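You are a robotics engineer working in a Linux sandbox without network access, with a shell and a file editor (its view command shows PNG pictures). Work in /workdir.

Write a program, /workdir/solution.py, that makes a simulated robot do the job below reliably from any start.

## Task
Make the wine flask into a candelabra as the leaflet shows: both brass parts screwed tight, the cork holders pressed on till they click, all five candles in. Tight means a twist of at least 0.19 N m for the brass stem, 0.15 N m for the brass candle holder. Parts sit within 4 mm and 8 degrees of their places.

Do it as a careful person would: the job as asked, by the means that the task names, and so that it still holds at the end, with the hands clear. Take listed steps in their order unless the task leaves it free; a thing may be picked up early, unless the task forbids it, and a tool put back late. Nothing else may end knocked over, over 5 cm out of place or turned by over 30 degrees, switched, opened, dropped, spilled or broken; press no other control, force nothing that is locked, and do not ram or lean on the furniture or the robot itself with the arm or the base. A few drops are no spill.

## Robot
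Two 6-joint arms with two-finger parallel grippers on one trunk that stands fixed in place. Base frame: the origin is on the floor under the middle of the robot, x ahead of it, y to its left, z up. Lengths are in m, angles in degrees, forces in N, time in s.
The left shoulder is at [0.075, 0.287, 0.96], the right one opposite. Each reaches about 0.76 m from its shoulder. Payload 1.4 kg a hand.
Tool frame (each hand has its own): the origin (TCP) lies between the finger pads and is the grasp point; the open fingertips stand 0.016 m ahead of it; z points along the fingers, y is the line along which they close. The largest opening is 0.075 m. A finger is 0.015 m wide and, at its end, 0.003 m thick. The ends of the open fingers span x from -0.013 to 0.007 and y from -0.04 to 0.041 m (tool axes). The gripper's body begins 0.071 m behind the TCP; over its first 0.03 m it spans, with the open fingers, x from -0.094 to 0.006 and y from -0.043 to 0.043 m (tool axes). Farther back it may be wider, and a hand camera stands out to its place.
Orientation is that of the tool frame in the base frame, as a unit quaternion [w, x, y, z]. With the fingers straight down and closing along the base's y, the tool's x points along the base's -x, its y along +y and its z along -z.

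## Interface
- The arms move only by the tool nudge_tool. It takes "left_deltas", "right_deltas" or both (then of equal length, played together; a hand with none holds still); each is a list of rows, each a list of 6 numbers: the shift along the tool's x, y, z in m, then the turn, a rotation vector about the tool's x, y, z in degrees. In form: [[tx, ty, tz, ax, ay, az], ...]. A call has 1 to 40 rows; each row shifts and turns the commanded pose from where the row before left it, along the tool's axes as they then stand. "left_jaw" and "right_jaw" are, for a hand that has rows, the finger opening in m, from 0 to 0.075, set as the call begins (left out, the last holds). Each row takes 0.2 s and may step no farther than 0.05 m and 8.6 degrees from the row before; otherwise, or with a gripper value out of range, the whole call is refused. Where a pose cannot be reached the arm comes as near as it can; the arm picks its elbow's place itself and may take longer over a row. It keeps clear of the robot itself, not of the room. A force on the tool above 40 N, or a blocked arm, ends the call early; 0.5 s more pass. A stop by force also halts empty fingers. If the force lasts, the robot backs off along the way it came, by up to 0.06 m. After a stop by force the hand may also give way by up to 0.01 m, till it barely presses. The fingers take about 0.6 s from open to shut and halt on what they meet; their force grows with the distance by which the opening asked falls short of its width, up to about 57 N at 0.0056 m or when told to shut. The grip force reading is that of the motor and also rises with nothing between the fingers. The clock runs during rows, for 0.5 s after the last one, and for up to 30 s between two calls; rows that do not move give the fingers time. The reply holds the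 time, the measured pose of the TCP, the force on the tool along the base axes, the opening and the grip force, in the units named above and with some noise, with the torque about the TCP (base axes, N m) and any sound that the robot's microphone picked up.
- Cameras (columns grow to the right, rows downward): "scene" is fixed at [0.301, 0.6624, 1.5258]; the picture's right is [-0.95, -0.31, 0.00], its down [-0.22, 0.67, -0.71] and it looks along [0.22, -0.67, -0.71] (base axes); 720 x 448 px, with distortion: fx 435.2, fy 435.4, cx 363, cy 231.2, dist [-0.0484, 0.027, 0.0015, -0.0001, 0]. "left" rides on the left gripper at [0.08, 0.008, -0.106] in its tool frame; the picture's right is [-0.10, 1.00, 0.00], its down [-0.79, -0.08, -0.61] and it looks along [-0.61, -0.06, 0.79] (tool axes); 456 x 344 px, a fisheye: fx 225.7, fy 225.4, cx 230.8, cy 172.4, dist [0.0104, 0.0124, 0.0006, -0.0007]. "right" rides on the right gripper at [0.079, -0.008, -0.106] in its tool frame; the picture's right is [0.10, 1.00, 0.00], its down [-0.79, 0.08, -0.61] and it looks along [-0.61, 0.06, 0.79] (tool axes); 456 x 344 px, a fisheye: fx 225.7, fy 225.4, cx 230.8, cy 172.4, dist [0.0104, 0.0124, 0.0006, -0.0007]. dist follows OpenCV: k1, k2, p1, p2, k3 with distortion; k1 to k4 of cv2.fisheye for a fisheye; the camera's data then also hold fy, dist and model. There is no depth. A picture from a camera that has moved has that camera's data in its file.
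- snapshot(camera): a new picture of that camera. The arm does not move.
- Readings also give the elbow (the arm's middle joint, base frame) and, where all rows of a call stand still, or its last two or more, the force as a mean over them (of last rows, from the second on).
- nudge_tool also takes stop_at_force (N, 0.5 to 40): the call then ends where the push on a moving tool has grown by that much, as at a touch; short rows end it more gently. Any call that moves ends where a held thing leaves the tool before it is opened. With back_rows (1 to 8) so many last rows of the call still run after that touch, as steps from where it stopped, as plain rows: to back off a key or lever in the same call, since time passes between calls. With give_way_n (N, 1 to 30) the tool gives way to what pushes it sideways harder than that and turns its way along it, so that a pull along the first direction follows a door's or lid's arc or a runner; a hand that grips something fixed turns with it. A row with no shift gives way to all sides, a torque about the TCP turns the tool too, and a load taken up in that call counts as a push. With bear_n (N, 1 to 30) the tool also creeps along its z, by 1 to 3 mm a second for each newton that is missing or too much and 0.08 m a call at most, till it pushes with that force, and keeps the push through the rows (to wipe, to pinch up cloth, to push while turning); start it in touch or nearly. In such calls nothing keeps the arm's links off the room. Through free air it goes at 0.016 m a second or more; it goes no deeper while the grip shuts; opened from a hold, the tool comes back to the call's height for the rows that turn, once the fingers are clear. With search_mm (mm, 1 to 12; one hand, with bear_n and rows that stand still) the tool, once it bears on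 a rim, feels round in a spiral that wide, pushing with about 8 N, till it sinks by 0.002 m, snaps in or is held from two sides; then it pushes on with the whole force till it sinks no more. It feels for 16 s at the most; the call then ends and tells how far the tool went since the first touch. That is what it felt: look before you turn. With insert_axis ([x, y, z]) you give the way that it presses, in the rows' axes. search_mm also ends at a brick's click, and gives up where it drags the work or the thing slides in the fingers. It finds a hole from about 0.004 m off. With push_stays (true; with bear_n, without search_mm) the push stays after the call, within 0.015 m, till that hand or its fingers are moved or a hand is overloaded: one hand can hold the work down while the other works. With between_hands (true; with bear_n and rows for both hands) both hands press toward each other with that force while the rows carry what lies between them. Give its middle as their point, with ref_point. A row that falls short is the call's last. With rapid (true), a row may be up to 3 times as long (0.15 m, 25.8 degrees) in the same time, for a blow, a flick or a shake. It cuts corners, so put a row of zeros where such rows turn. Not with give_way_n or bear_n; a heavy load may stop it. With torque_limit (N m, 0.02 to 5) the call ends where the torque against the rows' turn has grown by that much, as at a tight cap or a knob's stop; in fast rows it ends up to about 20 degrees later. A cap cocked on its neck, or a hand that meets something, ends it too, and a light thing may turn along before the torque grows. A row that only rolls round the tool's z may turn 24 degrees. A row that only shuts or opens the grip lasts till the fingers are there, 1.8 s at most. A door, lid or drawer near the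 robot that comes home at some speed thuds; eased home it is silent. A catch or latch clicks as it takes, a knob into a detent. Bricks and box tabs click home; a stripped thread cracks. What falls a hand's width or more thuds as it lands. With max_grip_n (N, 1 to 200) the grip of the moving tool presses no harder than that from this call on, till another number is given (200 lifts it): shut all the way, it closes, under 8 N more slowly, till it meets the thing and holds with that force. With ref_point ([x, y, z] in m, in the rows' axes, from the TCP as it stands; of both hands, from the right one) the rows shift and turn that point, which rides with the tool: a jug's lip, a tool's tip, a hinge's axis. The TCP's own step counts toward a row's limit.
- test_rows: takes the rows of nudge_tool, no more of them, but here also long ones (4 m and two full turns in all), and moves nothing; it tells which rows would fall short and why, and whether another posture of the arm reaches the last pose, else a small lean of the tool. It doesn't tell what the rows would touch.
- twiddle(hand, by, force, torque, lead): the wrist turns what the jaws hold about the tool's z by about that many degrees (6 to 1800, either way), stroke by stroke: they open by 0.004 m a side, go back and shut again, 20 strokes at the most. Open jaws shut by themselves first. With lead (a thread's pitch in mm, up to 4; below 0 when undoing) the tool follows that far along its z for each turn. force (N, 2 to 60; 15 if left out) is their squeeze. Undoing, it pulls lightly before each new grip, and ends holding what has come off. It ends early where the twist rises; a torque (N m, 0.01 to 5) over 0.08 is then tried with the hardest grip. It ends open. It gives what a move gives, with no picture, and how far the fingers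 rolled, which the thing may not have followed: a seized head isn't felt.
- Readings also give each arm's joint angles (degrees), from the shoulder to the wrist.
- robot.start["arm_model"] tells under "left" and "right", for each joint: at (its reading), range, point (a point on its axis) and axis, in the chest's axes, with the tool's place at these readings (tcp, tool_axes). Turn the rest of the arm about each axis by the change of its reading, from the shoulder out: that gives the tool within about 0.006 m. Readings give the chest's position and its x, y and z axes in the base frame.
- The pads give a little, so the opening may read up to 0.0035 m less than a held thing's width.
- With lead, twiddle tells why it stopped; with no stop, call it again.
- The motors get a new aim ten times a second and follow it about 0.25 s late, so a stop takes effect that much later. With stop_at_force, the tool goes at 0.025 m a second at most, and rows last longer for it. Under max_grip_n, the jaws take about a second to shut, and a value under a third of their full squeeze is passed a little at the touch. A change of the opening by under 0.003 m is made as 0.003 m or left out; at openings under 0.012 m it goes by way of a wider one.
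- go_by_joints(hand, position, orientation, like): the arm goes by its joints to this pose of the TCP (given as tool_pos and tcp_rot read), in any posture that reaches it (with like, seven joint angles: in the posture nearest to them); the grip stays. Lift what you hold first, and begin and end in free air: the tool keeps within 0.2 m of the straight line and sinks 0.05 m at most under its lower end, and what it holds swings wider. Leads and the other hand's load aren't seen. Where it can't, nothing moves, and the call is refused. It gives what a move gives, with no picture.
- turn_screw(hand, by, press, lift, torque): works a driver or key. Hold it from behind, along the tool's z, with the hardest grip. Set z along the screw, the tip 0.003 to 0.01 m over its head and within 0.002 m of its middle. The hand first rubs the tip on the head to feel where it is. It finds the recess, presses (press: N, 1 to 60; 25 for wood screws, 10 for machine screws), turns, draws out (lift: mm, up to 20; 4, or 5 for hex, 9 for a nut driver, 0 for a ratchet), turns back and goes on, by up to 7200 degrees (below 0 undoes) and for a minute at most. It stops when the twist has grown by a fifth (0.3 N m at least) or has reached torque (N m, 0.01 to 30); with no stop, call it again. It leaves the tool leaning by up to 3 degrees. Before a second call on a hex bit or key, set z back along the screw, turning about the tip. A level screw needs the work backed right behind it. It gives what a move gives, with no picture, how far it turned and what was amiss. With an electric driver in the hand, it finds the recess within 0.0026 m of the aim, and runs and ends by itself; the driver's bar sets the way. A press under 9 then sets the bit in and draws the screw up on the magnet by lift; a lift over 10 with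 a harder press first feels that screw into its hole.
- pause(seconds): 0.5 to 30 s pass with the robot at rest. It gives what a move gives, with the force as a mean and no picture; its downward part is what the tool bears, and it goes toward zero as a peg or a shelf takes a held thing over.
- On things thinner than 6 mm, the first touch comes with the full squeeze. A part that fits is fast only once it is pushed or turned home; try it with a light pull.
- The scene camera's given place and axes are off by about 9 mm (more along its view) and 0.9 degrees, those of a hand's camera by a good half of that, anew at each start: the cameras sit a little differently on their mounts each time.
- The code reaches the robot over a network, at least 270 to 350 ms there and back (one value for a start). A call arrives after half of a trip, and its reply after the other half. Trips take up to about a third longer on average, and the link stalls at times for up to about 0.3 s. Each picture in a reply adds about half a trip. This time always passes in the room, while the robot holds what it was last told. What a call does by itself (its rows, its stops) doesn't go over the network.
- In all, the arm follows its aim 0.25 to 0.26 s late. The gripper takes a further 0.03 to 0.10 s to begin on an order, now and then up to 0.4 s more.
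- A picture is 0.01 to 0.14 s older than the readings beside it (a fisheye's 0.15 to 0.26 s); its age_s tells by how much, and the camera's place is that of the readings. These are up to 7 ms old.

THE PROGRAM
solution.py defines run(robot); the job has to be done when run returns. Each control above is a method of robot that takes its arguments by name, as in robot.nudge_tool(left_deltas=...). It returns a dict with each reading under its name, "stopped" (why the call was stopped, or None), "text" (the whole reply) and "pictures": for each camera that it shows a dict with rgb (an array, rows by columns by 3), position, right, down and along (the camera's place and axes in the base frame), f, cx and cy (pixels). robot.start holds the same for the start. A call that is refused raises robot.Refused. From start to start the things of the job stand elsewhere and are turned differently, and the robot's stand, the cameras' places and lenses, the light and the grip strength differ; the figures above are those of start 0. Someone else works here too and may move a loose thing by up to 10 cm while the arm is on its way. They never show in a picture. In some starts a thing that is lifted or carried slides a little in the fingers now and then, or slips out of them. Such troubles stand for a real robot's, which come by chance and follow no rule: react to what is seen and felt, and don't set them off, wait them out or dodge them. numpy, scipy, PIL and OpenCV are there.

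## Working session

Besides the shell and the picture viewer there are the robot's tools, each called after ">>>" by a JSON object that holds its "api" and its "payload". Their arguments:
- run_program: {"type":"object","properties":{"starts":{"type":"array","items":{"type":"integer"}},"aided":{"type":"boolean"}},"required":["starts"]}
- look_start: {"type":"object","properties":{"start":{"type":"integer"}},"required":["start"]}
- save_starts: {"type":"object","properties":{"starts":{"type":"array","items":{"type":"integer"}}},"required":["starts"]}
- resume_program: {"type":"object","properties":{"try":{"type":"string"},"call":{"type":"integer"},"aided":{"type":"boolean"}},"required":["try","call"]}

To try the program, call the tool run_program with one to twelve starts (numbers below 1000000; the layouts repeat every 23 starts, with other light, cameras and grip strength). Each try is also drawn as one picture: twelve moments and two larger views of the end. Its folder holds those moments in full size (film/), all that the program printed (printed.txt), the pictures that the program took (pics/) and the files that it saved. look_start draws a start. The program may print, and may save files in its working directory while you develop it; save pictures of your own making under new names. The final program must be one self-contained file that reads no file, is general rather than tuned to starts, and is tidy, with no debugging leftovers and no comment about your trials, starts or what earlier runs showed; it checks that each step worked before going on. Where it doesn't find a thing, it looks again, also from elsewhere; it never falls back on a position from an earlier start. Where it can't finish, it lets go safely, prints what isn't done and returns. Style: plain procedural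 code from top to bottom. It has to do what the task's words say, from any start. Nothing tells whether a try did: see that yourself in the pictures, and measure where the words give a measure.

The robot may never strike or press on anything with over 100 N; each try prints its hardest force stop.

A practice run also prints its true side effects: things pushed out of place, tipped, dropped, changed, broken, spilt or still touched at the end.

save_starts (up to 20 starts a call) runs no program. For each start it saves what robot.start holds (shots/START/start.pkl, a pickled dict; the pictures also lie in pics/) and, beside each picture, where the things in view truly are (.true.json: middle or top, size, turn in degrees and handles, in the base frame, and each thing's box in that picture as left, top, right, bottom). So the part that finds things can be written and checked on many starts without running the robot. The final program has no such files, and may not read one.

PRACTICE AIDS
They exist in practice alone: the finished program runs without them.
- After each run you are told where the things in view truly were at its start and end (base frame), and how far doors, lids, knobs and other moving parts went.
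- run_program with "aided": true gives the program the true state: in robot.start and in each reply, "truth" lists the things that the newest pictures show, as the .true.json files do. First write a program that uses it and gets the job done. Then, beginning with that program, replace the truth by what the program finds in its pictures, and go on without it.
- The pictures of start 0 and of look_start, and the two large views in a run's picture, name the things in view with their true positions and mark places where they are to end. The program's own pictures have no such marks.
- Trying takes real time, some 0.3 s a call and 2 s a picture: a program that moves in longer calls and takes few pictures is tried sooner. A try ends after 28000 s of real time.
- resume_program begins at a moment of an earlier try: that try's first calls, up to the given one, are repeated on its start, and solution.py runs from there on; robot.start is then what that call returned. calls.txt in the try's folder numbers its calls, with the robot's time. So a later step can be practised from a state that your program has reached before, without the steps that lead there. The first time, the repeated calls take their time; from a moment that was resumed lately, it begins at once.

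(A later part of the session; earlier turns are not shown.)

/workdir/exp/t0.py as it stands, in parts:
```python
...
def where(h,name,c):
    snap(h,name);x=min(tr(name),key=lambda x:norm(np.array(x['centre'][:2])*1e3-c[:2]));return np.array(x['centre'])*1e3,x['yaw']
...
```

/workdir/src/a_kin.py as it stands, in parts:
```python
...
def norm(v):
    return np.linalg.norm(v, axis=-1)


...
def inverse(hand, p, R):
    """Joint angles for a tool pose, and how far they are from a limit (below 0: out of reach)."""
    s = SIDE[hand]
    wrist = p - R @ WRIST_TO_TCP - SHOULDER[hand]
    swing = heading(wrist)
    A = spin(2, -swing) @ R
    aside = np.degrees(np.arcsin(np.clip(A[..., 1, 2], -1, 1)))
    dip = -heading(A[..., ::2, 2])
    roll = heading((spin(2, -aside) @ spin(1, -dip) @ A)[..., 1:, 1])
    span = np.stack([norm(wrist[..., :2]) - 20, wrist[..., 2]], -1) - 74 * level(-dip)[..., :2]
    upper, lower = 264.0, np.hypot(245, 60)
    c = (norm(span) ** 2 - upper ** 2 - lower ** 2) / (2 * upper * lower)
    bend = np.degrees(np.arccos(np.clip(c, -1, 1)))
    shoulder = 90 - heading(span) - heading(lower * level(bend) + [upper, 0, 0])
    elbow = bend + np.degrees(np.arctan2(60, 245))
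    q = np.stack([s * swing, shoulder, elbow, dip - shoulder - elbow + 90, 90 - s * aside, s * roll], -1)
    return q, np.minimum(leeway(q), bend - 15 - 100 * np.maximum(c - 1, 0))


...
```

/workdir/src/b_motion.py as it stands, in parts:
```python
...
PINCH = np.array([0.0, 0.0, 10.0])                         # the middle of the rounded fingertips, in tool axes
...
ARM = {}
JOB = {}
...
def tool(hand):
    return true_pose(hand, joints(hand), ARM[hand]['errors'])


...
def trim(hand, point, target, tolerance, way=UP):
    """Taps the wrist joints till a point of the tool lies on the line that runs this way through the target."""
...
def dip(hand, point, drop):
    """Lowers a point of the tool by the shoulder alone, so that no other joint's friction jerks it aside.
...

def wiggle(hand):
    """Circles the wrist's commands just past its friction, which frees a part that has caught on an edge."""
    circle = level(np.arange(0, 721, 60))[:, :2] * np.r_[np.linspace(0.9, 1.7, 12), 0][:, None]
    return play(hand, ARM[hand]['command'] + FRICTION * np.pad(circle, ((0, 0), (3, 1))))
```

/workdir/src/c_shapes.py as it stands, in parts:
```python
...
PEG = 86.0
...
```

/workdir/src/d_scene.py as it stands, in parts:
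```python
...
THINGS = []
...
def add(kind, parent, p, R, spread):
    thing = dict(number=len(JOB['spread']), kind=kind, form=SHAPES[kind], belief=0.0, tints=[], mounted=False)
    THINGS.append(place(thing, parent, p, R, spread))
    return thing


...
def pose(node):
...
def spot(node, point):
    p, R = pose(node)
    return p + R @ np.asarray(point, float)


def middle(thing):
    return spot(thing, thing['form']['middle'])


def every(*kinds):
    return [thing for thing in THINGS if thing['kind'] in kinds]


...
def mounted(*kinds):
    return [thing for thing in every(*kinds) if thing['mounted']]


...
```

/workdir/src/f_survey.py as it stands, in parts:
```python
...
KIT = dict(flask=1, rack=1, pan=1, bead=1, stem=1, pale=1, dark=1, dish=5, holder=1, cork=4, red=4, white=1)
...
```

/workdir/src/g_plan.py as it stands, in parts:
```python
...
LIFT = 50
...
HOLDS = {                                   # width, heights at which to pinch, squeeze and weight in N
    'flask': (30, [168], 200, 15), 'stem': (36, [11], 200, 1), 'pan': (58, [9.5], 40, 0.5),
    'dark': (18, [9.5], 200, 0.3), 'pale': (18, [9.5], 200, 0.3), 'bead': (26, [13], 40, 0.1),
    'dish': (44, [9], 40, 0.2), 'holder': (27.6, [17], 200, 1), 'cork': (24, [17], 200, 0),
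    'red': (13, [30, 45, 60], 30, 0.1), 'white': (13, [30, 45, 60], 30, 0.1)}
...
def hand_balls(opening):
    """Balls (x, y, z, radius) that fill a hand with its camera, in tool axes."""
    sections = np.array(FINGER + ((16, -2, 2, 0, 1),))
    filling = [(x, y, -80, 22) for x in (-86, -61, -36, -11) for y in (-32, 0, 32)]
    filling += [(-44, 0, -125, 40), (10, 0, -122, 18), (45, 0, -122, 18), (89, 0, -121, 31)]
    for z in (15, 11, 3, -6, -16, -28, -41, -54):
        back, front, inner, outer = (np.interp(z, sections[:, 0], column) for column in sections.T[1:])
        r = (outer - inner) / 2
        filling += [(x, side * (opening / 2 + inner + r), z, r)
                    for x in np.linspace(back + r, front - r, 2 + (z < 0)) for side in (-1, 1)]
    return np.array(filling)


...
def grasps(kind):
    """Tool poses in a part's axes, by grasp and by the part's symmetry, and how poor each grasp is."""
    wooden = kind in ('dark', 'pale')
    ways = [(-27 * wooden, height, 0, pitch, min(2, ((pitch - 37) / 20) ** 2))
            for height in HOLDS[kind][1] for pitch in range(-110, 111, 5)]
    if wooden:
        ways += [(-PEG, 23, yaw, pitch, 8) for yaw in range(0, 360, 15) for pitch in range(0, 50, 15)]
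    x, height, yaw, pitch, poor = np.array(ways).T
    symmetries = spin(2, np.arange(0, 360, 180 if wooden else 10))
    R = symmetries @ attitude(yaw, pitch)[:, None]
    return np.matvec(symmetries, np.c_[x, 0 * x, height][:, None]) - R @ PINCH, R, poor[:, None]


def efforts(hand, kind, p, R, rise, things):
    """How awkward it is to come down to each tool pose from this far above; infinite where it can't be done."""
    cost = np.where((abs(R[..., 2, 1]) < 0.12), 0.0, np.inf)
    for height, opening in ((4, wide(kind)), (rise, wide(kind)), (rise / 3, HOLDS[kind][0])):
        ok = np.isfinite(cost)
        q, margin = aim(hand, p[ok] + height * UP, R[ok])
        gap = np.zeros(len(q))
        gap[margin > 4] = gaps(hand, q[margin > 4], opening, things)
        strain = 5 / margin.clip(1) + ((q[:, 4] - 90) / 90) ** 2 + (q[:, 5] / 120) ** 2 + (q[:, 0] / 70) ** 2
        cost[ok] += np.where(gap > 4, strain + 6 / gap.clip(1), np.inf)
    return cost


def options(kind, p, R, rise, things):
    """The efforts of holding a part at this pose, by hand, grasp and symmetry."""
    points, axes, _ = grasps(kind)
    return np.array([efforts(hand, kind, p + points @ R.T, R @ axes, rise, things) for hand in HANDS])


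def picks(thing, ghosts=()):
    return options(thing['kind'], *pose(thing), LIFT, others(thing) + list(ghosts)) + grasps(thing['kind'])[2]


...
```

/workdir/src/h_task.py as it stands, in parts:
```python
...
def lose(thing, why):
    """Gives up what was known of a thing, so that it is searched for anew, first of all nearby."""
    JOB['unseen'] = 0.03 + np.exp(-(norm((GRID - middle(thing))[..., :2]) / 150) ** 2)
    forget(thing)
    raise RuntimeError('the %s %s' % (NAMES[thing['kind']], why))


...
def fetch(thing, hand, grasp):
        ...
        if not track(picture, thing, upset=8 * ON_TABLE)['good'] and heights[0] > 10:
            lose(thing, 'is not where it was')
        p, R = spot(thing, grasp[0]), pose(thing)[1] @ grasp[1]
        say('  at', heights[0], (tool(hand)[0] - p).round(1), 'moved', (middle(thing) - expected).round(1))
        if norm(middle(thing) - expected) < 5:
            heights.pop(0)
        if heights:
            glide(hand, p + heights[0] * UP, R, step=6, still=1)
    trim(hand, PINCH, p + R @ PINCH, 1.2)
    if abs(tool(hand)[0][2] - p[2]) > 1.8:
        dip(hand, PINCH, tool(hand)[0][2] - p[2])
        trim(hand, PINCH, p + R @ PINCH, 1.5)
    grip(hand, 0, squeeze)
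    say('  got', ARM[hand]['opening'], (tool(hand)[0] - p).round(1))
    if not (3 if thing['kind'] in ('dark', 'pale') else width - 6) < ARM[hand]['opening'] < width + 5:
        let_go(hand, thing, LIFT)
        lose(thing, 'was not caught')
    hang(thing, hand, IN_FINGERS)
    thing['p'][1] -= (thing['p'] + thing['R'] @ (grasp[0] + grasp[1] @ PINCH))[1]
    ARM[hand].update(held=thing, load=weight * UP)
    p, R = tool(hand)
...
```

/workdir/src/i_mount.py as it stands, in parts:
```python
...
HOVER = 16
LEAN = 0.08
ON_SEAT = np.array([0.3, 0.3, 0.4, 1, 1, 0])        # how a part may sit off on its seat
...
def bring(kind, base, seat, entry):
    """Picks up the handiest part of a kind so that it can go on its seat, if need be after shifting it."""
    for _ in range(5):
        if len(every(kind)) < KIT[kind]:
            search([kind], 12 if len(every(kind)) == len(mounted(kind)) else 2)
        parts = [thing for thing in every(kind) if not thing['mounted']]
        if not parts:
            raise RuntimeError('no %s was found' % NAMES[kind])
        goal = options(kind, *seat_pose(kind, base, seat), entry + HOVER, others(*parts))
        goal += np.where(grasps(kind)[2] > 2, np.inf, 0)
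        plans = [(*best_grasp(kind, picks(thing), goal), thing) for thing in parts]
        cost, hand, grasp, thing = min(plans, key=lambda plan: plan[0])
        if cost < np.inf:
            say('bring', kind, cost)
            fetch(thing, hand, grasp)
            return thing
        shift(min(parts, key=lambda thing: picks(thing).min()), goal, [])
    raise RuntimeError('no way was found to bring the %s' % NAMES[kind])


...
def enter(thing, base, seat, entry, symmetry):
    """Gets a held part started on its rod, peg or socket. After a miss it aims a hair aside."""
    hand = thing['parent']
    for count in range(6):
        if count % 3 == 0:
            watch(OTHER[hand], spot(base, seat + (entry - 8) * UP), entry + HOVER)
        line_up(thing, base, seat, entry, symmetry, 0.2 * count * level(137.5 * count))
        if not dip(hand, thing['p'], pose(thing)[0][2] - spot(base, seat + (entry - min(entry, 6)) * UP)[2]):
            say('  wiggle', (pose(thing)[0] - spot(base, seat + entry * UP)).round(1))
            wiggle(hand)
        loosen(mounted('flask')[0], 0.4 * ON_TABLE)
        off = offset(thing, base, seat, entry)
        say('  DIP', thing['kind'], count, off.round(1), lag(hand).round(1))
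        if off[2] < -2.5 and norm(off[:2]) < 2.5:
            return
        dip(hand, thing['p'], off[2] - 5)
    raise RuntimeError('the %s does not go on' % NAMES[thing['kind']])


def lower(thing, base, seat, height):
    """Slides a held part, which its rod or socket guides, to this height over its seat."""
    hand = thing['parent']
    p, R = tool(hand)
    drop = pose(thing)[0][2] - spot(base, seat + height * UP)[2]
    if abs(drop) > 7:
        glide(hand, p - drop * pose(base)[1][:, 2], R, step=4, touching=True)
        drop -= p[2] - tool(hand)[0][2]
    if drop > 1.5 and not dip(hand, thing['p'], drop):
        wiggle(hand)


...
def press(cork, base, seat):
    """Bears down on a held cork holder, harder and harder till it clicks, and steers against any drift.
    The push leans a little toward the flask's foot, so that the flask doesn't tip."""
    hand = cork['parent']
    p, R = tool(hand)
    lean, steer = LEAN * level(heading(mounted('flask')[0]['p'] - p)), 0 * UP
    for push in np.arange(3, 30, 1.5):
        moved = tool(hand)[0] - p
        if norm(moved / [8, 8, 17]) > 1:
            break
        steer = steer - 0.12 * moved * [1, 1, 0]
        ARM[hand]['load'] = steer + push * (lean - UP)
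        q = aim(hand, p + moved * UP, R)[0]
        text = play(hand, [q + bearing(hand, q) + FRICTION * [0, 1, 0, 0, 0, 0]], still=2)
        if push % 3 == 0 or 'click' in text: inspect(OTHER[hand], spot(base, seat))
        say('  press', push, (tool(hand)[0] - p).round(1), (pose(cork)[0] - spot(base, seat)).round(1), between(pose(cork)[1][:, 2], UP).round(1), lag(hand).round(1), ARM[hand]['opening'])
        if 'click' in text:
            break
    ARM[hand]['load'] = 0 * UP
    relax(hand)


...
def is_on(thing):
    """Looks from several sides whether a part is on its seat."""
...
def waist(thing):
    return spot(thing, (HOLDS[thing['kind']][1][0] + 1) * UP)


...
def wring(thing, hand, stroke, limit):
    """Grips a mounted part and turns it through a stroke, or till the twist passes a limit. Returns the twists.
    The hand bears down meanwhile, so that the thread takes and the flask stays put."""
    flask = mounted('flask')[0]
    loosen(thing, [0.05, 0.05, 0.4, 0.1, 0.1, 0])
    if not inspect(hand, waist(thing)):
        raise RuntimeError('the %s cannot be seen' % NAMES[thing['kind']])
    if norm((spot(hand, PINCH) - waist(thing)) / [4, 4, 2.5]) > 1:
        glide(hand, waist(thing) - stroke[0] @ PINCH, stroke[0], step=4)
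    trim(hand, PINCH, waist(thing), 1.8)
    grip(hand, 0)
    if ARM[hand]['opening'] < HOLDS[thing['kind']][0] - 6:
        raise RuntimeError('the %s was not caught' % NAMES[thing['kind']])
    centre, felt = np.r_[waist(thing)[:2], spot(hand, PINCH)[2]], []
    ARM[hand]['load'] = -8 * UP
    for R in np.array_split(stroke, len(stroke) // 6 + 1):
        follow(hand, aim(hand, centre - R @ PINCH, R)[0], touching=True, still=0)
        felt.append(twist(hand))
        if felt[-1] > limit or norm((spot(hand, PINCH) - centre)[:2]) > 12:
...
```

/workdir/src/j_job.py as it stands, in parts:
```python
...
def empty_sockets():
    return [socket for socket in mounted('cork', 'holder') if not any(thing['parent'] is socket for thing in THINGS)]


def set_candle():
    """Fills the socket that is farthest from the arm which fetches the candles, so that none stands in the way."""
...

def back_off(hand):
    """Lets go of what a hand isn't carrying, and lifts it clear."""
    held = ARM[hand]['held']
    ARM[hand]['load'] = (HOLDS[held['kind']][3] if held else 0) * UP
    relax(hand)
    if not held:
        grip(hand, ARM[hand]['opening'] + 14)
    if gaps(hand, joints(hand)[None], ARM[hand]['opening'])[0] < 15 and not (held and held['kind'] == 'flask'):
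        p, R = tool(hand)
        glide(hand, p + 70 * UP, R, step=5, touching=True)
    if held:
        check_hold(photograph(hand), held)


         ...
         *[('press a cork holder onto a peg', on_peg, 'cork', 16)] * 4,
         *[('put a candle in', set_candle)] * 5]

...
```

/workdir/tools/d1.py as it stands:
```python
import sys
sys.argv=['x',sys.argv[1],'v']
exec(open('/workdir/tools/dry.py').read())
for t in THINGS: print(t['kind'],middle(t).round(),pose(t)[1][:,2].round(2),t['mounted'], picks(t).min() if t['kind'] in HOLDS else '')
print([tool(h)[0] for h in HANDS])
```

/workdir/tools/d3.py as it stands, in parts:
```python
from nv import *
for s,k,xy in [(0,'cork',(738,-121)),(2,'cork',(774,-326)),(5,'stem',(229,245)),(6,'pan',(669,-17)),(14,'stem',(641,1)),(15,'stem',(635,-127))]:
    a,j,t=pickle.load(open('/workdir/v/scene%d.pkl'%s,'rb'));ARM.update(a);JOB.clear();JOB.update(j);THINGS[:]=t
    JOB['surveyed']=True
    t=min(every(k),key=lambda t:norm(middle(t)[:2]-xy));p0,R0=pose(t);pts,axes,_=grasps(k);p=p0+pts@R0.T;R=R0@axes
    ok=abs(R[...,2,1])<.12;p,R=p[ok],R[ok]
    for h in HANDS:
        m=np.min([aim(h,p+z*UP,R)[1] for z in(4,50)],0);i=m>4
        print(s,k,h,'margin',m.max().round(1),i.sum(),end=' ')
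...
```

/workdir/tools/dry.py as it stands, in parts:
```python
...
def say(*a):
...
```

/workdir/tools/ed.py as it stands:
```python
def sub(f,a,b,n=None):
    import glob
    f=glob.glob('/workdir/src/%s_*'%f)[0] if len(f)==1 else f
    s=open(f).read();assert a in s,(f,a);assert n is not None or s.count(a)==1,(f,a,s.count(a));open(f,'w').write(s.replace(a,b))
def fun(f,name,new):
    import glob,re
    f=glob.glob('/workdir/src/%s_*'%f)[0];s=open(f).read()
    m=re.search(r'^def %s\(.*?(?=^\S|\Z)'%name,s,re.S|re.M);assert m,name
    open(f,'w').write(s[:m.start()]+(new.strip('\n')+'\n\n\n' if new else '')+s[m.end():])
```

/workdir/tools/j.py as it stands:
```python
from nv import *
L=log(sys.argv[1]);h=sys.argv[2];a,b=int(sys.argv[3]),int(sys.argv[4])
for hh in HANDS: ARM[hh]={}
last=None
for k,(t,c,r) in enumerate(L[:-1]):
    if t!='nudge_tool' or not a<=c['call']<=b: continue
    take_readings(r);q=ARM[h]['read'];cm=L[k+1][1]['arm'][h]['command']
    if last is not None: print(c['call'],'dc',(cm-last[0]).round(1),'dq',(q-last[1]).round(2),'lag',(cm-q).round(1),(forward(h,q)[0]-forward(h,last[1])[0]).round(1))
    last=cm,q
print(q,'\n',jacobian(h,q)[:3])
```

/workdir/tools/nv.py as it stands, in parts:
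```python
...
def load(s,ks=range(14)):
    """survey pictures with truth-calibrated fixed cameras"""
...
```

View /workdir/v/a.png

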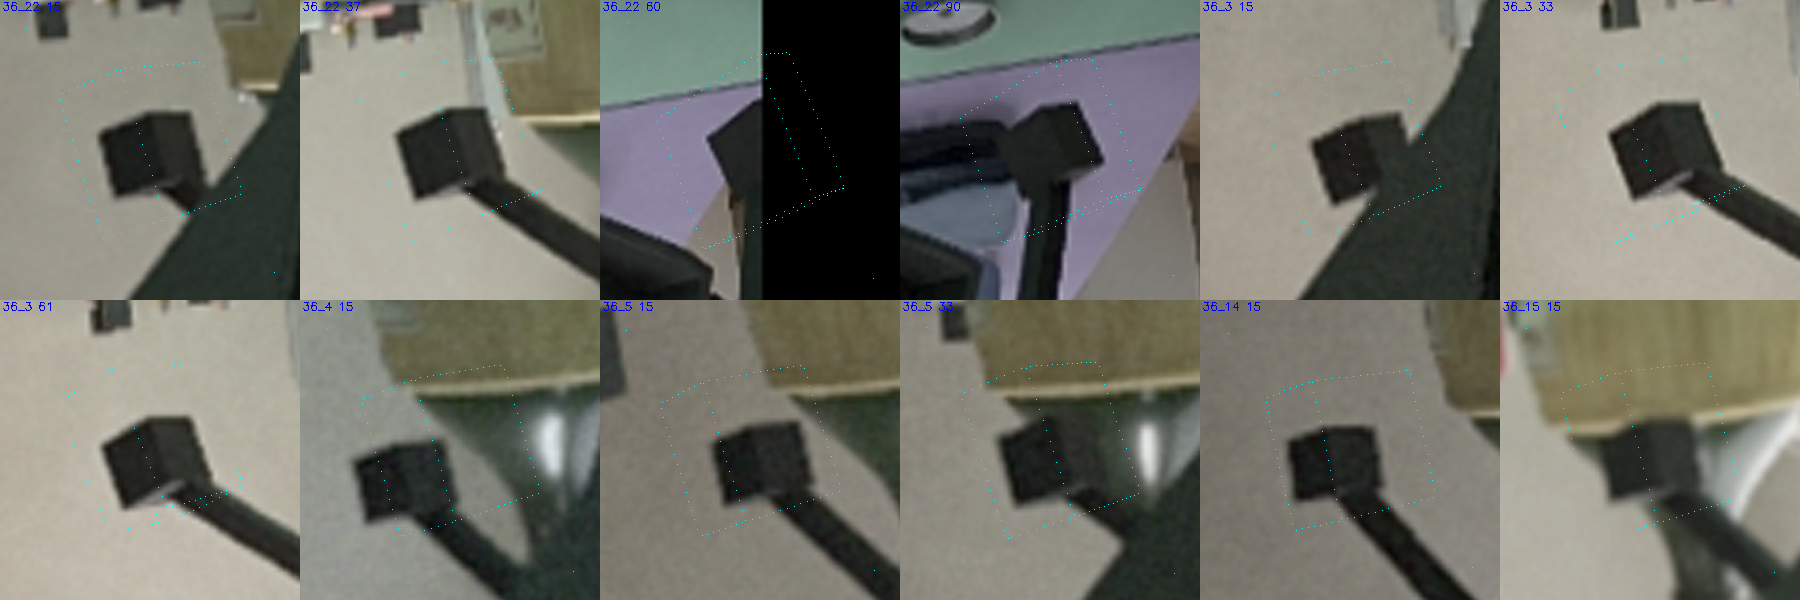

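```bash
cd /workdir && tail -n 5 v/dry.txt; pkill -f dry.py; cat > /tmp/e.py <<'E'
from ed import *
sub('g',"(10, 0, -122, 18), (45, 0, -122, 18), (89, 0, -121, 31)]","(10, 0, -122, 18), (35, 0, -122, 18), (60, 0, -120, 18),\n                (88, -9, -117, 18), (88, 9, -117, 18)]")
sub('g',"""for pitch in range(-110, 111, 5)]
    if wooden:
        ways += [(-PEG, 23, yaw, pitch, 8) for yaw in range(0, 360, 15) for pitch in range(0, 50, 15)]
""","""for pitch in range(-110, 146, 5)]
    if wooden:
        ways += [(-PEG, 23, yaw, pitch, 8) for yaw in range(0, 360, 15) for pitch in (0, 15, 30, 45, 55)]
    elif kind != 'flask':
        ways += [(0, 1.35 * HOLDS[kind][1][0], 0, pitch, 4) for pitch in range(44, 62, 2)]
""")
sub('g',"np.where((abs(R[..., 2, 1]) < 0.12), 0.0, np.inf)","np.where(abs(R[..., 2, 1]) < 0.4, (R[..., 2, 1] / 0.15) ** 2, np.inf)")
sub('a',"bend - 15 -","bend - 10 -")
E
./py /tmp/e.py; (./py tools/dry.py "[0,5,14]" > v/dry1.txt &  ./py tools/dry.py "[2,6,15]" > v/dry2.txt; wait); cat v/dry1.txt v/dry2.txt
```

```text
14 FAIL put the brass stem on cpu 19 robot 264 ['[400. -10. 740.] from [ 510. -108.  740.]'] shifts pale dish {'TROUBLE the brass stem cannot be got at'} angle 24 0 watch [] slow 0
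15 FAIL put the brass stem on cpu 31 robot 372 ['[400. -20. 740.] from [ 455. -159.  740.]'] shifts bead cork cork cork dish {'TROUBLE the brass stem cannot be got at'} angle 59 0 watch [] slow 0
16 FAIL put the brass stem on cpu 33 robot 1282 ['[410. -20. 740.] from [467. -58. 740.]'] shifts cork bead {'TROUBLE no brass stem was found'} angle 11 0 watch [] slow 0
17 done cpu 47 robot 1237 ['[400. -20. 740.] from [ 468. -156.  740.]'] shifts dish pan dark {'TROUBLE no clear way for the right arm'} angle 30 max bring 8 watch [5.0, 5.0, 6.0] slow 3
18 FAIL put the brass stem on cpu 23 robot 301 ['[410. -20. 740.] from [ 514. -149.  740.]'] shifts holder cork pan {'TROUBLE the brass stem cannot be got at'} angle 1 0 watch [] slow 0
0 done cpu 60 robot 1316 ['[400.   0. 740.] from [ 575. -153.  740.]'] shifts bead dish dish pan holder dark cork set() angle 25 max bring 7 watch [5.0, 5.0, 6.0] slow 2
5 done cpu 63 robot 1206 ['[400. -20. 740.] from [ 416. -155.  740.]'] shifts dish pale set() angle 40 max bring 17 watch [5.0, 5.0, 6.0] slow 5
14 done cpu 48 robot 1247 ['[400. -10. 740.] from [ 510. -108.  740.]'] shifts pale dish stem stem dark set() angle 11 max bring 7 watch [5.0, 5.0, 6.0] slow 0
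2 FAIL press a cork holder onto a peg cpu 94 robot 1055 ['[400.  10. 740.] from [517. -46. 740.]'] shifts dish cork dark {'TROUBLE the cork holder cannot be got at'} angle 25 max bring 9 watch [5.0, 5.0, 6.0] slow 0
6 done cpu 53 robot 1262 ['[400. -10. 740.] from [ 511. -102.  740.]'] shifts dish dish stem pan dark set() angle 60 max bring 7 watch [5.0, 5.0, 6.0] slow 2
15 done cpu 58 robot 1284 ['[400. -20. 740.] from [ 455. -159.  740.]'] shifts bead cork cork cork dish stem set() angle 27 max bring 9 watch [5.0, 5.0, 6.0] slow 0
```

```bash
cd /workdir && (./py tools/dry.py "[19,20,21,22]" > v/dry1.txt &) ; ./py tools/d3.py | head -4;  ./py tools/d1.py "[18]" 2>&1 | tail -42; cat > /tmp/x.py <<'E'
from nv import *
a,j,t=pickle.load(open('/workdir/v/scene2.pkl','rb'));ARM.update(a);JOB.clear();JOB.update(j);THINGS[:]=t
JOB['surveyed']=True
for t in THINGS: print(t['kind'],middle(t).round(),t['belief'],(options(t['kind'],*pose(t),LIFT,[])+grasps(t['kind'])[2]).min() if t['kind']=='cork' else '')
E
./py /tmp/x.py
```

```text
0 cork left margin -36.3 0 
0 cork right margin 42.3 104 gap 12.4 pitch 54.0 ball 23 [ 585. -147.  770.] 18.0 leaf 225.0 clutter 610.0 z 4
2 cork left margin -174.2 0 
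2 cork right margin 37.7 69 gap 1.6 pitch 58.0 ball 23 [ 621. -311.  760.] 18.0 leaf 347.72095 clutter 682.79846 z 4
46   watch 4.13 228.00
46 STEP put a candle in
47 bring red 4.00
47 fetch red right [ 539. -483.  787.] pitch 40.00
48   watch 4.29 228.00
48 STEP put a candle in
49 bring white 3.92
49 fetch white right [ 476. -571.  787.] pitch 40.00
49   watch 4.23 225.00
49 STEP put a candle in
51 bring red 3.12
51 fetch red right [ 518. -512.  787.] pitch 40.00
51   watch 4.75 246.00
51 STEP put a candle in
52 bring red 3.37
52 fetch red right [ 497. -542.  787.] pitch 40.00
53   watch 4.16 231.00
53 STEP []
18 done cpu 53 robot 1276 ['[410. -20. 740.] from [ 514. -149.  740.]'] shifts holder cork pan stem dark set() angle 25 max bring 10 watch [5.0, 5.0, 6.0] slow 0
pale [410. -20. 970.] [0. 0. 1.] True inf
cork [488.  16. 987.] [0. 0. 1.] True 3.2352811856585744
holder [ 410.  -20. 1011.] [0. 0. 1.] True 3.120738367639077
dish [410. -20. 999.] [ 0. -0.  1.] True 3.749265031565653
bead [410. -20. 983.] [ 0. -0.  1.] True inf
cork [332. -56. 987.] [0. 0. 1.] True 3.5128280333838346
stem [410. -20. 966.] [0. 0. 1.] True inf
dish [488.  16. 975.] [0. 0. 1.] True 3.082291949270967
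dish [374.  58. 975.] [0. 0. 1.] True 2.9398409539944628
dish [446. -98. 975.] [0. 0. 1.] True 2.7719685760361408
dish [332. -56. 975.] [0. 0. 1.] True 3.11786151466377
flask [410. -20. 841.] [0. 0. 1.] True inf
dark [410. -20. 970.] [0. 0. 1.] True inf
pan [410. -20. 952.] [ 0. -0.  1.] True inf
cork [374.  58. 987.] [0. 0. 1.] True 3.3383456465394685
rack [ 518. -512.  751.] [ 0. -0.  1.] False 
white [ 410.  -20. 1051.] [0. 0. 1.] True 2.000305015314681
red [ 332.  -56. 1027.] [0. 0. 1.] True 2.0247338563122876
red [ 446.  -98. 1027.] [0. 0. 1.] True 1.489410981125853
red [ 374.   58. 1027.] [0. 0. 1.] True 1.8472759981439082
red [ 488.   16. 1027.] [0. 0. 1.] True 1.8245529038804316
cork [446. -98. 987.] [0. 0. 1.] True 2.9758198282071184
[array([ 249.99,  399.99, 1030.  ]), array([ 249.99, -400.  , 1030.  ])]
bead [376. 331. 752.] 2.9128514762329245 
cork [389. -92. 754.] 2.768657321172652 1.7758717657731558
pan [474. 197. 745.] 2.745175426830274 
dish [362. 405. 744.] 2.717193954036246 
dish [483.  93. 744.] 2.7114151409774707 
dish [549. 414. 744.] 2.771943632745256 
stem [452. 348. 758.] 2.7290084548208906 
dish [385.  -2. 744.] 2.7573625204440377 
flask [517. -46. 841.] 2.7567934879786105 
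pale [548. 270. 753.] 2.730602057496793 
dark [613. 255. 753.] 2.6341962830472774 
rack [ 574. -290.  751.] 2.8733805307353357 
white [ 552. -359.  787.] 0.0 
red [ 563. -325.  787.] 0.0 
red [ 574. -290.  787.] 0.0 
red [ 585. -256.  787.] 0.0 
red [ 596. -222.  787.] 0.0 
dish [617.  -5. 744.] 1.4885419947993312 
holder [ 656. -131.  754.] 2.889111126059507 
cork [ 416. -386.  754.] 2.7826875145393184 1.3634727943042666
cork [ 493. -430.  754.] 2.7382859506576755 1.2746492988191667
cork [ 774. -326.  754.] 0.6965399595157415 inf
```

View /workdir/shots/2/pics/000_scene.png

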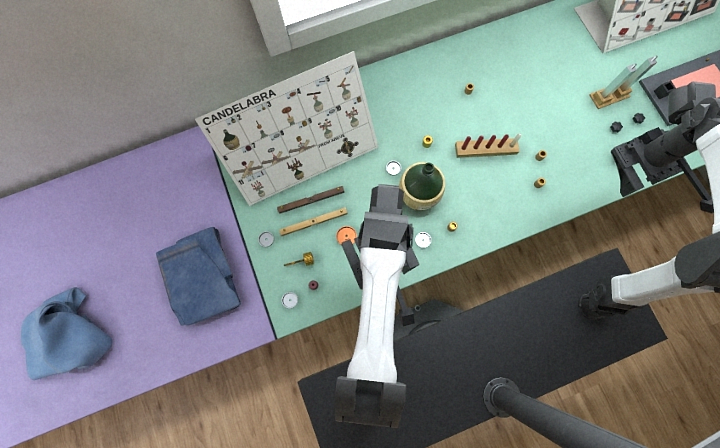

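```bash
cd /workdir && grep -n "screw holder" -B12 -A22 runs/035_start1/say.txt | cut -c1-200; sed -n '/^\[1006|/,/^\[1134|/p' runs/035_start1/say.txt | grep -v " tap \|  hold" | cut -c1-150 | head -120
```

```text
221-[652|44]   see pan r 0.75 1 False
222-[652|44]   hold r 0.66 1 False [ 9.6  0.2 24.6] [-0.65 -0.   -0.76]
223-[652|44]   down [-0.2  0.1  0.8]
224-[656|45]   ON holder l 0.77 0.97 0.62 False [-0.  0.  0.] 0.20
225-[657|46]   ON holder r 0.62 1.00 1.00 False [0.  0.1 0.1] 0.20
226-[657|46] STEP screw the brass holder tight
227-[661|47]   see holder r 0.68 1 False
228-[661|47]   see stem r 0.00 0 False
229-[661|47]   see dish r 0.59 9 False
230-[661|47]   see bead r 0.62 0 False
231-[661|47]   see dark r 0.53 0 False
232-[661|47]   see pale r 0.81 1 False
233:[661|47] screw holder right 21
234-[662|48]   see holder r 0.68 0 False
235-[662|48]   see stem r 0.00 0 False
236-[662|48]   see dish r 0.59 9 False
237-[662|48]   see bead r 0.61 0 False
238-[662|48]   see dark r 0.52 0 False
239-[662|48]   see pale r 0.81 1 False
240-[669|48]   stroke [0.27 0.29 0.29 0.08] [-0.   0.1 77.2] [399.2   1.3 740. ] 31.50 [-4.7  0.3 -0. ]
241-[672|49]   see holder r 0.76 10 False
242-[672|49]   see stem r 0.00 0 False
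243-[672|49]   see dish r 0.67 2 False
244-[672|49]   see bead r 0.73 2 False
245-[672|49]   see dark r 0.31 5 False
246-[672|49]   see pale r 0.21 4 False
247-[679|49]   stroke [0.22 0.2  0.18 0.2 ] [-0.   0.1 77.2] [390.8  -0.9 740. ] 25.50 [ 3.9 -3.3 -0. ]
248-[682|50]   see holder r 0.65 4 False
249-[682|50]   see stem r 0.00 0 False
250-[682|50]   see dish r 0.61 3 False
251-[682|50]   see bead r 0.69 1 False
252-[682|50]   see dark r 0.40 4 False
253-[682|50]   see pale r 0.29 0 False
254-[683|50]     tap [-3.1  1. ]
255-[689|50]   stroke [0.29 0.22 0.27 0.14] [ 0.   0.1 76.9] [390.8  -3.1 740. ] 25.50 [ 3.3 -1.3 -0. ]
[1006|124]   watch 5.50 234.00
[1009|125]   see pale l 0.55 3 False
[1010|126]   see pale r 0.68 7 False
[1010|126]   line [ 0.2  -1.66 13.1 ] miss 2.88 askew 0.6
[1014|127]   see pale l 0.60 2 False
[1015|128]   see pale r 0.69 1 False
[1015|128]   line [-1.13  0.27  3.79] miss 0.80 askew 2.6
[1019|129]   see pale l 0.69 6 False
[1020|130]   see pale r 0.69 1 False
[1020|130]   line [-0.43 -0.86  9.05] miss 1.39 askew 0.3
[1023|131]   see pale l 0.66 3 False
[1024|132]   see pale r 0.68 1 False
[1024|132]   line [-0.23 -0.09  3.53] miss 0.24 askew 1.0
[1028|133]   see pale l 0.51 2 False
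[1029|134]   see pale r 0.69 1 False
[1029|134]   DIP dish 0 [-1.4 -3.3  0.9] [ 0.3  1.8  0.5 -0.7  1.9  0.2]
[1031|135]   see pale l 0.64 0 False
[1032|136]   see pale r 0.67 1 False
[1032|136]   line [-0.55 -1.08  2.82] miss 1.33 askew 2.3
[1038|137]   see pale l 0.70 10 False
[1039|138]   see pale r 0.67 1 False
[1039|138]   line [ 0.12 -0.72  2.85] miss 1.09 askew 2.3
[1043|139]   see pale l 0.86 5 False
[1044|140]   see pale r 0.67 1 False
[1044|140]   line [ 0.22 -0.35  2.13] miss 0.79 askew 2.3
[1049|141]   see pale l 0.80 6 False
[1050|142]   see pale r 0.67 1 False
[1050|142]   line [ 0.15 -0.33  2.03] miss 0.72 askew 2.4
[1058|143]   see pale l 0.82 2 False
[1059|144]   see pale r 0.68 0 False
[1059|144]   line [-0.25 -0.2   2.03] miss 0.42 askew 2.5
[1069|145]   see pale l 0.83 8 False
[1070|146]   see pale r 0.69 1 False
[1070|146]   line [0.02 0.01 5.38] miss 0.77 askew 0.8
[1074|147]   see pale l 0.88 8 False
[1075|148]   see pale r 0.69 1 False
[1075|148]   line [0.39 1.17 4.66] miss 1.28 askew 2.7
[1079|149]   see pale l 0.87 7 False
[1080|150]   see pale r 0.70 0 False
[1082|150]   wiggle [-1.6 -3.1  1.3]
[1084|151]   see pale l 0.47 1 False
[1085|152]   see pale r 0.72 0 False
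[1085|152]   DIP dish 1 [ -7.  -12.2   1.2] [ 0.3  1.7  0.7 -0.5  1.8  0.2]
[1087|153]   see pale l 0.59 0 False
[1088|154]   see pale r 0.70 0 False
[1088|154]   line [-2.8   0.67  3.38] miss 2.71 askew 4.9
[1091|155]   see pale l 0.65 2 False
[1092|156]   see pale r 0.71 0 False
[1092|156]   line [-1.35 -0.65  5.82] miss 0.97 askew 5.3
[1095|157]   see pale l 0.65 1 False
[1096|158]   see pale r 0.71 0 False
[1096|158]   line [-1.91  0.09 12.84] miss 0.50 askew 0.3
[1099|159]   see pale l 0.63 0 False
[1100|160]   see pale r 0.71 0 False
[1100|160]   line [-0.47 -0.06  1.89] miss 0.44 askew 1.8
[1105|161]   see pale l 0.66 3 True
[1106|162]   see pale r 0.69 13 False
[1106|162]   DIP dish 2 [-0.8 -0.4 -2.1] [ 0.2  1.9  0.8 -0.3  1.   0.1]
[1108|162]   watch 6.98 216.00
[1110|163]   see pale l 0.64 0 False
[1111|164]   see pale r 0.70 3 False
[1111|164]   line [-1.29 -0.18  6.27] miss 1.41 askew 2.4
[1115|165]   see pale l 0.62 3 False
[1116|166]   see pale r 0.71 2 False
[1116|166]   line [-0.57  0.12  5.08] miss 0.74 askew 1.8
[1118|167]   see pale l 0.57 3 False
[1119|168]   see pale r 0.70 1 False
[1119|168]   line [-0.42  0.35  4.3 ] miss 0.50 askew 1.7
[1121|169]   see pale l 0.58 1 False
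[1122|170]   see pale r 0.71 1 False
[1122|170]   line [-0.1   0.6   3.85] miss 0.12 askew 1.5
[1125|171]   see pale l 0.80 4 False
[1126|172]   see pale r 0.62 1 False
[1126|172]   DIP dish 3 [ 0.7  0.4 -9.2] [ 0.2  0.7  0.3  0.1 -0.   0.1]
[1128|173]   see pale l 0.76 2 False
[1129|174]   see pale r 0.65 0 False
[1129|174]   down [ 0.7  0.3 -0.5]
[1133|175]   ON dish l 0.71 1.00 0.93 False [-0.1 -0.2 -0. ] 0.20
[1134|176]   ON dish r 0.54 0.70 0.97 False [-0.   0.1  0.4] 0.40
```

```bash
cd /workdir && ./py tools/w.py "35_1:133,134,151,152,48,49" 1.35 3; ./py tools/j.py 35_1 right 660 672 | cut -c1-250
```

```text
663 dc [ 1.3 -4.3 10.4 -8.2 -0.2 -0. ] dq [ 0.4  -0.96  8.29 -6.12 -0.67 -0.28] lag [ 0.5 -2.1  0.8 -0.7 -0.5 -0.6] [ -1.8   4.7 -28.9]
664 dc [0. 0. 0. 0. 0. 0.] dq [ 0.13 -0.15  0.09  0.41 -0.55  0.09] lag [ 0.4 -2.   0.7 -1.1  0.  -0.7] [-3.5  0.8  0.8]
665 dc [  2.8  -7.1  17.8 -13.2  15.6  28.4] dq [  2.31  -9.59  15.78 -17.49  11.72  26.53] lag [0.9 0.6 2.7 3.2 3.9 1.2] [-0.8  0.1 -2. ]
666 dc [ 3.9 -2.8  4.3 -4.4 14.9 24.4] dq [ 3.78 -2.83  4.29 -5.43 16.01 24.49] lag [1.  0.6 2.7 4.2 2.8 1. ] [ 0.5  2.9 -0.5]
667 dc [ 3.9  5.1 -6.4  6.8 14.9 24.2] dq [ 3.87  2.9  -4.88  6.13 15.88 24.18] lag [1.1 2.9 1.1 4.9 1.8 1.1] [-1.   1.7 -1. ]
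668 dc [  2.9   8.3 -13.6  14.   11.5  26.7] dq [  3.3    8.55 -14.05  15.91  12.59  27.23] lag [0.7 2.6 1.6 3.  0.8 0.6] [-0.9  4.7  0. ]
669 dc [-0.7 -3.1 -1.9 -2.6 -0.8 -0.9] dq [-0.09 -0.1  -0.14  0.29  0.22  1.09] lag [ 0.1 -0.4 -0.2  0.1 -0.3 -1.3] [ 0.5 -0.8  1.4]
670 dc [0. 0. 0. 0. 0. 0.] dq [-0.03 -0.01 -0.01  0.15 -0.   -0.91] lag [ 0.1 -0.4 -0.2 -0.1 -0.3 -0.4] [-0.4 -1.3 -0.1]
671 dc [ -13.7    0.4   -0.7    0.8  -56.  -102.4] dq [ -13.2    -1.14    0.76   -0.78  -55.63 -102.2 ] lag [-0.4  1.2 -1.6  1.5 -0.6 -0.7] [  1.2 -10.8  10. ]
[ 33.88  27.38  61.06  69.59  59.08 -46.11] 
 [[-5.16  1.07 -2.33 -3.3   1.86 -0.77]
 [ 5.86  0.72 -1.56 -2.21 -2.09  0.04]
 [ 0.   -7.39 -5.27 -1.03 -0.94  0.05]]
```

View /workdir/v/a.png

```text
The path /workdir/v/a.png does not exist. Please provide a valid path.
```

```bash
cd /workdir && ./py tools/w.py "35_1:133,134,151,152,48,49" 1.35 3
```

```text
(no output)
```

View /workdir/v/a.png

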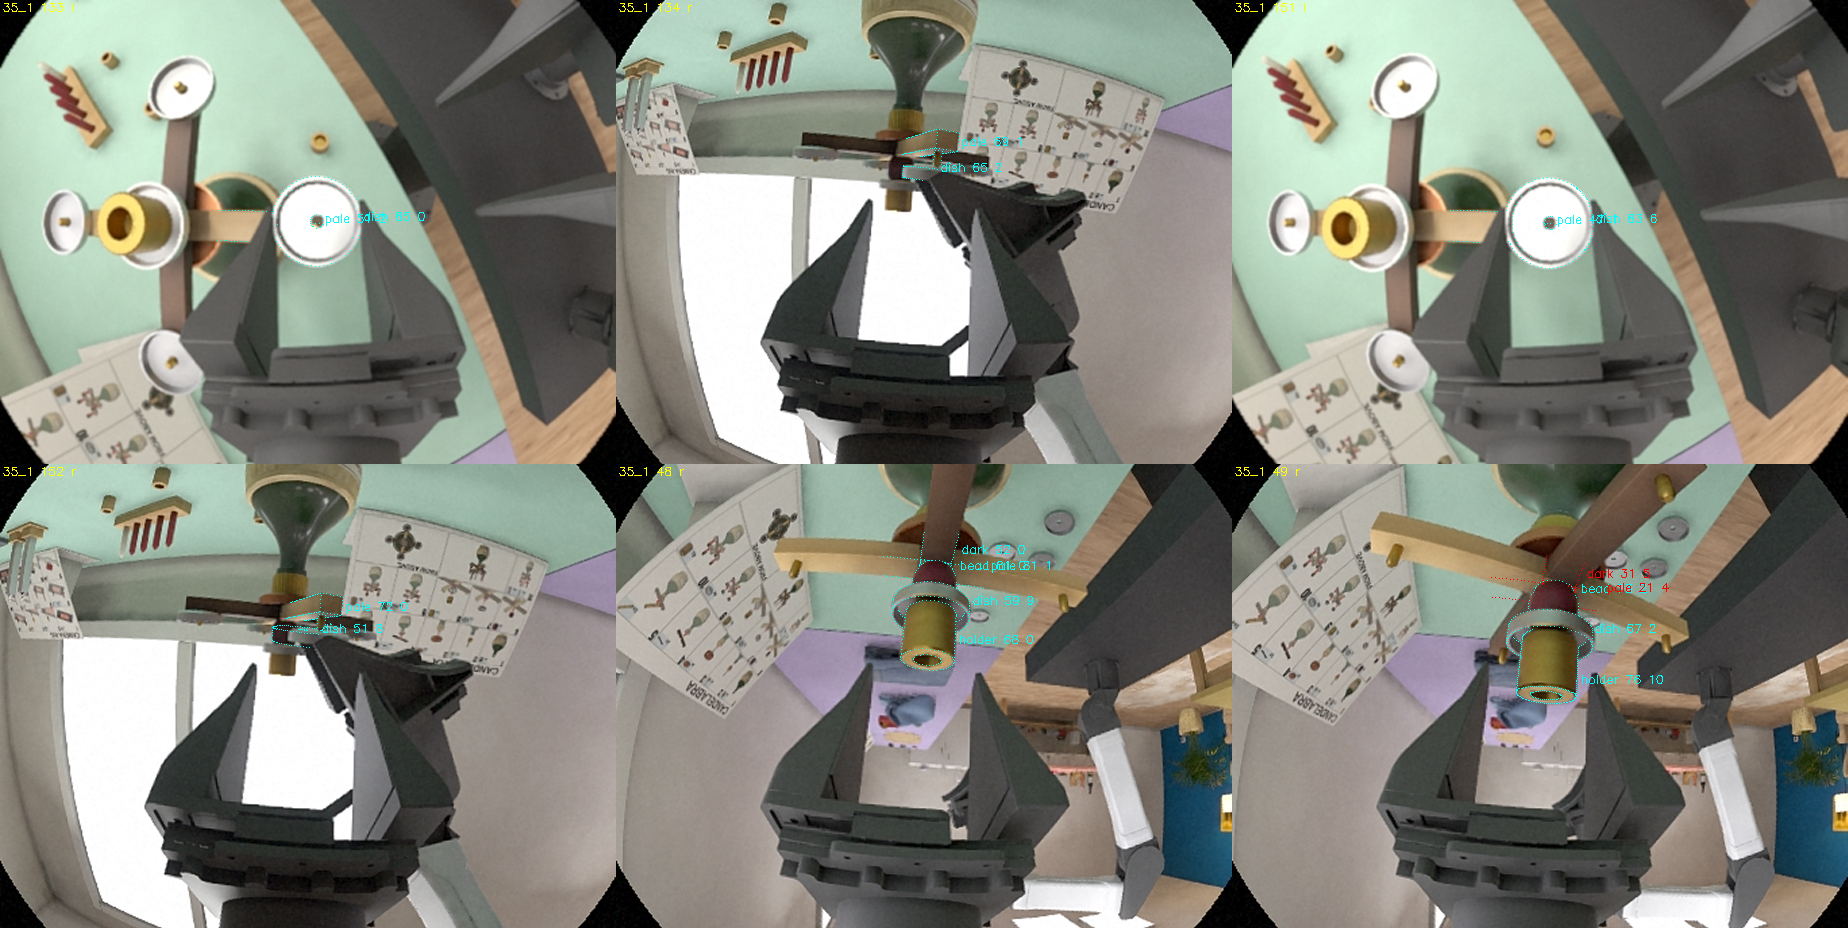

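```bash
cd /workdir && cat v/dry1.txt; cat > /tmp/e.py <<'E'
from ed import *
sub('g',"min(2, ((pitch - 37) / 20) ** 2))","min(2, ((pitch - 37) / 20) ** 2) + 1.5 * (pitch < 0))")
sub('b',"def wiggle(hand):",'''def centre_on(hand, target, tolerance):
    """Takes the fingertips the last few millimetres to a point."""
    for _ in range(3):
        trim(hand, PINCH, target, tolerance)
        drop = spot(hand, PINCH)[2] - target[2]
        if abs(drop) < 1.5 * tolerance:
            return
        dip(hand, PINCH, drop)


def wiggle(hand):''')
sub('h',"""    trim(hand, PINCH, p + R @ PINCH, 1.2)
    if abs(tool(hand)[0][2] - p[2]) > 1.8:
        dip(hand, PINCH, tool(hand)[0][2] - p[2])
        trim(hand, PINCH, p + R @ PINCH, 1.5)
""","""    centre_on(hand, p + R @ PINCH, 1.2)
""")
sub('i',"    trim(hand, PINCH, waist(thing), 1.8)\n","    centre_on(hand, waist(thing), 1.8)\n")
sub('i',"if norm((spot(hand, PINCH) - waist(thing)) / [4, 4, 2.5]) > 1:","if norm((spot(hand, PINCH) - waist(thing)) / [5, 5, 12]) > 1:")
sub('i',"""    for _ in range(5):
        if len(every(kind)) < KIT[kind]:""","""    for count in range(1, 6):
        if len(every(kind)) < KIT[kind]:""")
sub('i',"grasps(kind)[2] > 2, np.inf, 0)","grasps(kind)[2] < 4, 0, np.inf)")
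sub('i',"""        if cost < np.inf:
            say('bring', kind, cost)""","""        if cost < picks(thing).min() + (goal + grasps(kind)[2]).min() + 3 * count ** 2:
            say('bring', kind, cost)""")
sub('i',"        if off[2] < -2.5 and norm(off[:2]) < 2.5:","        if norm(off[:2]) < 2.5 and off[2] < (0.7 - norm(off[:2]) if thing['kind'] == 'cork' else -2.5):")
sub('i',"    if abs(drop) > 7:","    if abs(drop) > 12:")
sub('i',"    if drop > 1.5 and not dip(hand, thing['p'], drop):","    if abs(drop) > 1.5 and not dip(hand, thing['p'], drop):")
sub('i',"[8, 8, 17]","[10, 10, 22]")
sub('i',"LEAN = 0.08","LEAN = 0.1")
sub('j',"def back_off(hand):",'''def review():
    """Looks the finished candelabra over, and puts back any candle that has come out."""
    while empty_sockets():
        set_candle()
    for candle in mounted('red', 'white'):
        if not is_on(candle):
            JOB['fallen'].add(candle['kind'])
            lose(candle, 'is not in its holder')


def back_off(hand):''')
sub('j',"""         *[('put a candle in', set_candle)] * 5]""","""         *[('put a candle in', set_candle)] * 5,
         ('look the candelabra over', review)]""")
E
./py /tmp/e.py; (./py tools/dry.py "[1,3,7]" > v/dry1.txt &  ./py tools/dry.py "[5,10,12]" > v/dry2.txt; wait); cat v/dry1.txt v/dry2.txt
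```

```text
19 done cpu 48 robot 1123 ['[400. -20. 740.] from [463. -56. 740.]'] shifts dish set() angle 25 max bring 9 watch [5.0, 5.0, 6.0] slow 2
20 FAIL put the brass stem on cpu 28 robot 188 ['[410. -20. 740.] from [454.   2. 740.]'] shifts {'TROUBLE the brass stem cannot be got at'} angle 18 0 watch [] slow 0
1 done cpu 83 robot 1222 ['[400. -20. 740.] from [410.  -3. 740.]'] shifts bead cork stem dish set() angle 25 max bring 10 watch [5.0, 5.0, 6.0] slow 2
3 done cpu 86 robot 1194 ['[400. -20. 740.] from [455. -55. 740.]'] shifts holder dish set() angle 39 max bring 8 watch [5.0, 5.0, 6.0] slow 3
7 done cpu 69 robot 1223 ['[410. -20. 740.] from [421. -99. 740.]'] shifts stem pale {'TROUBLE no clear way for the left arm'} angle 42 max bring 10 watch [5.0, 5.0, 6.0] slow 4
sh on a peg cpu 138 robot 842 ['[400. -10. 740.] from [ 409. -100.  740.]'] shifts bead pale {'TROUBLE the drip dish cannot be got at'} angle 79 max bring 10 watch [5.0, 5.0, 6.0] slow 0
5 FAIL put a drip dish on a peg cpu 113 robot 852 ['[400. -20. 740.] from [ 416. -155.  740.]'] shifts dish pale stem {'TROUBLE no clear way for the left arm'} angle 25 max bring 7 watch [5.0, 5.0, 6.0] slow 11
10 done cpu 74 robot 1164 ['[410. -10. 740.] from [413. -94. 740.]'] shifts cork set() angle 60 max bring 10 watch [5.0, 5.0, 6.0] slow 0
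12 done cpu 57 robot 1201 ['[400. -20. 740.] from [468. -51. 740.]'] shifts bead dish set() angle 37 max bring 9 watch [5.0, 5.0, 6.0] slow 1
```

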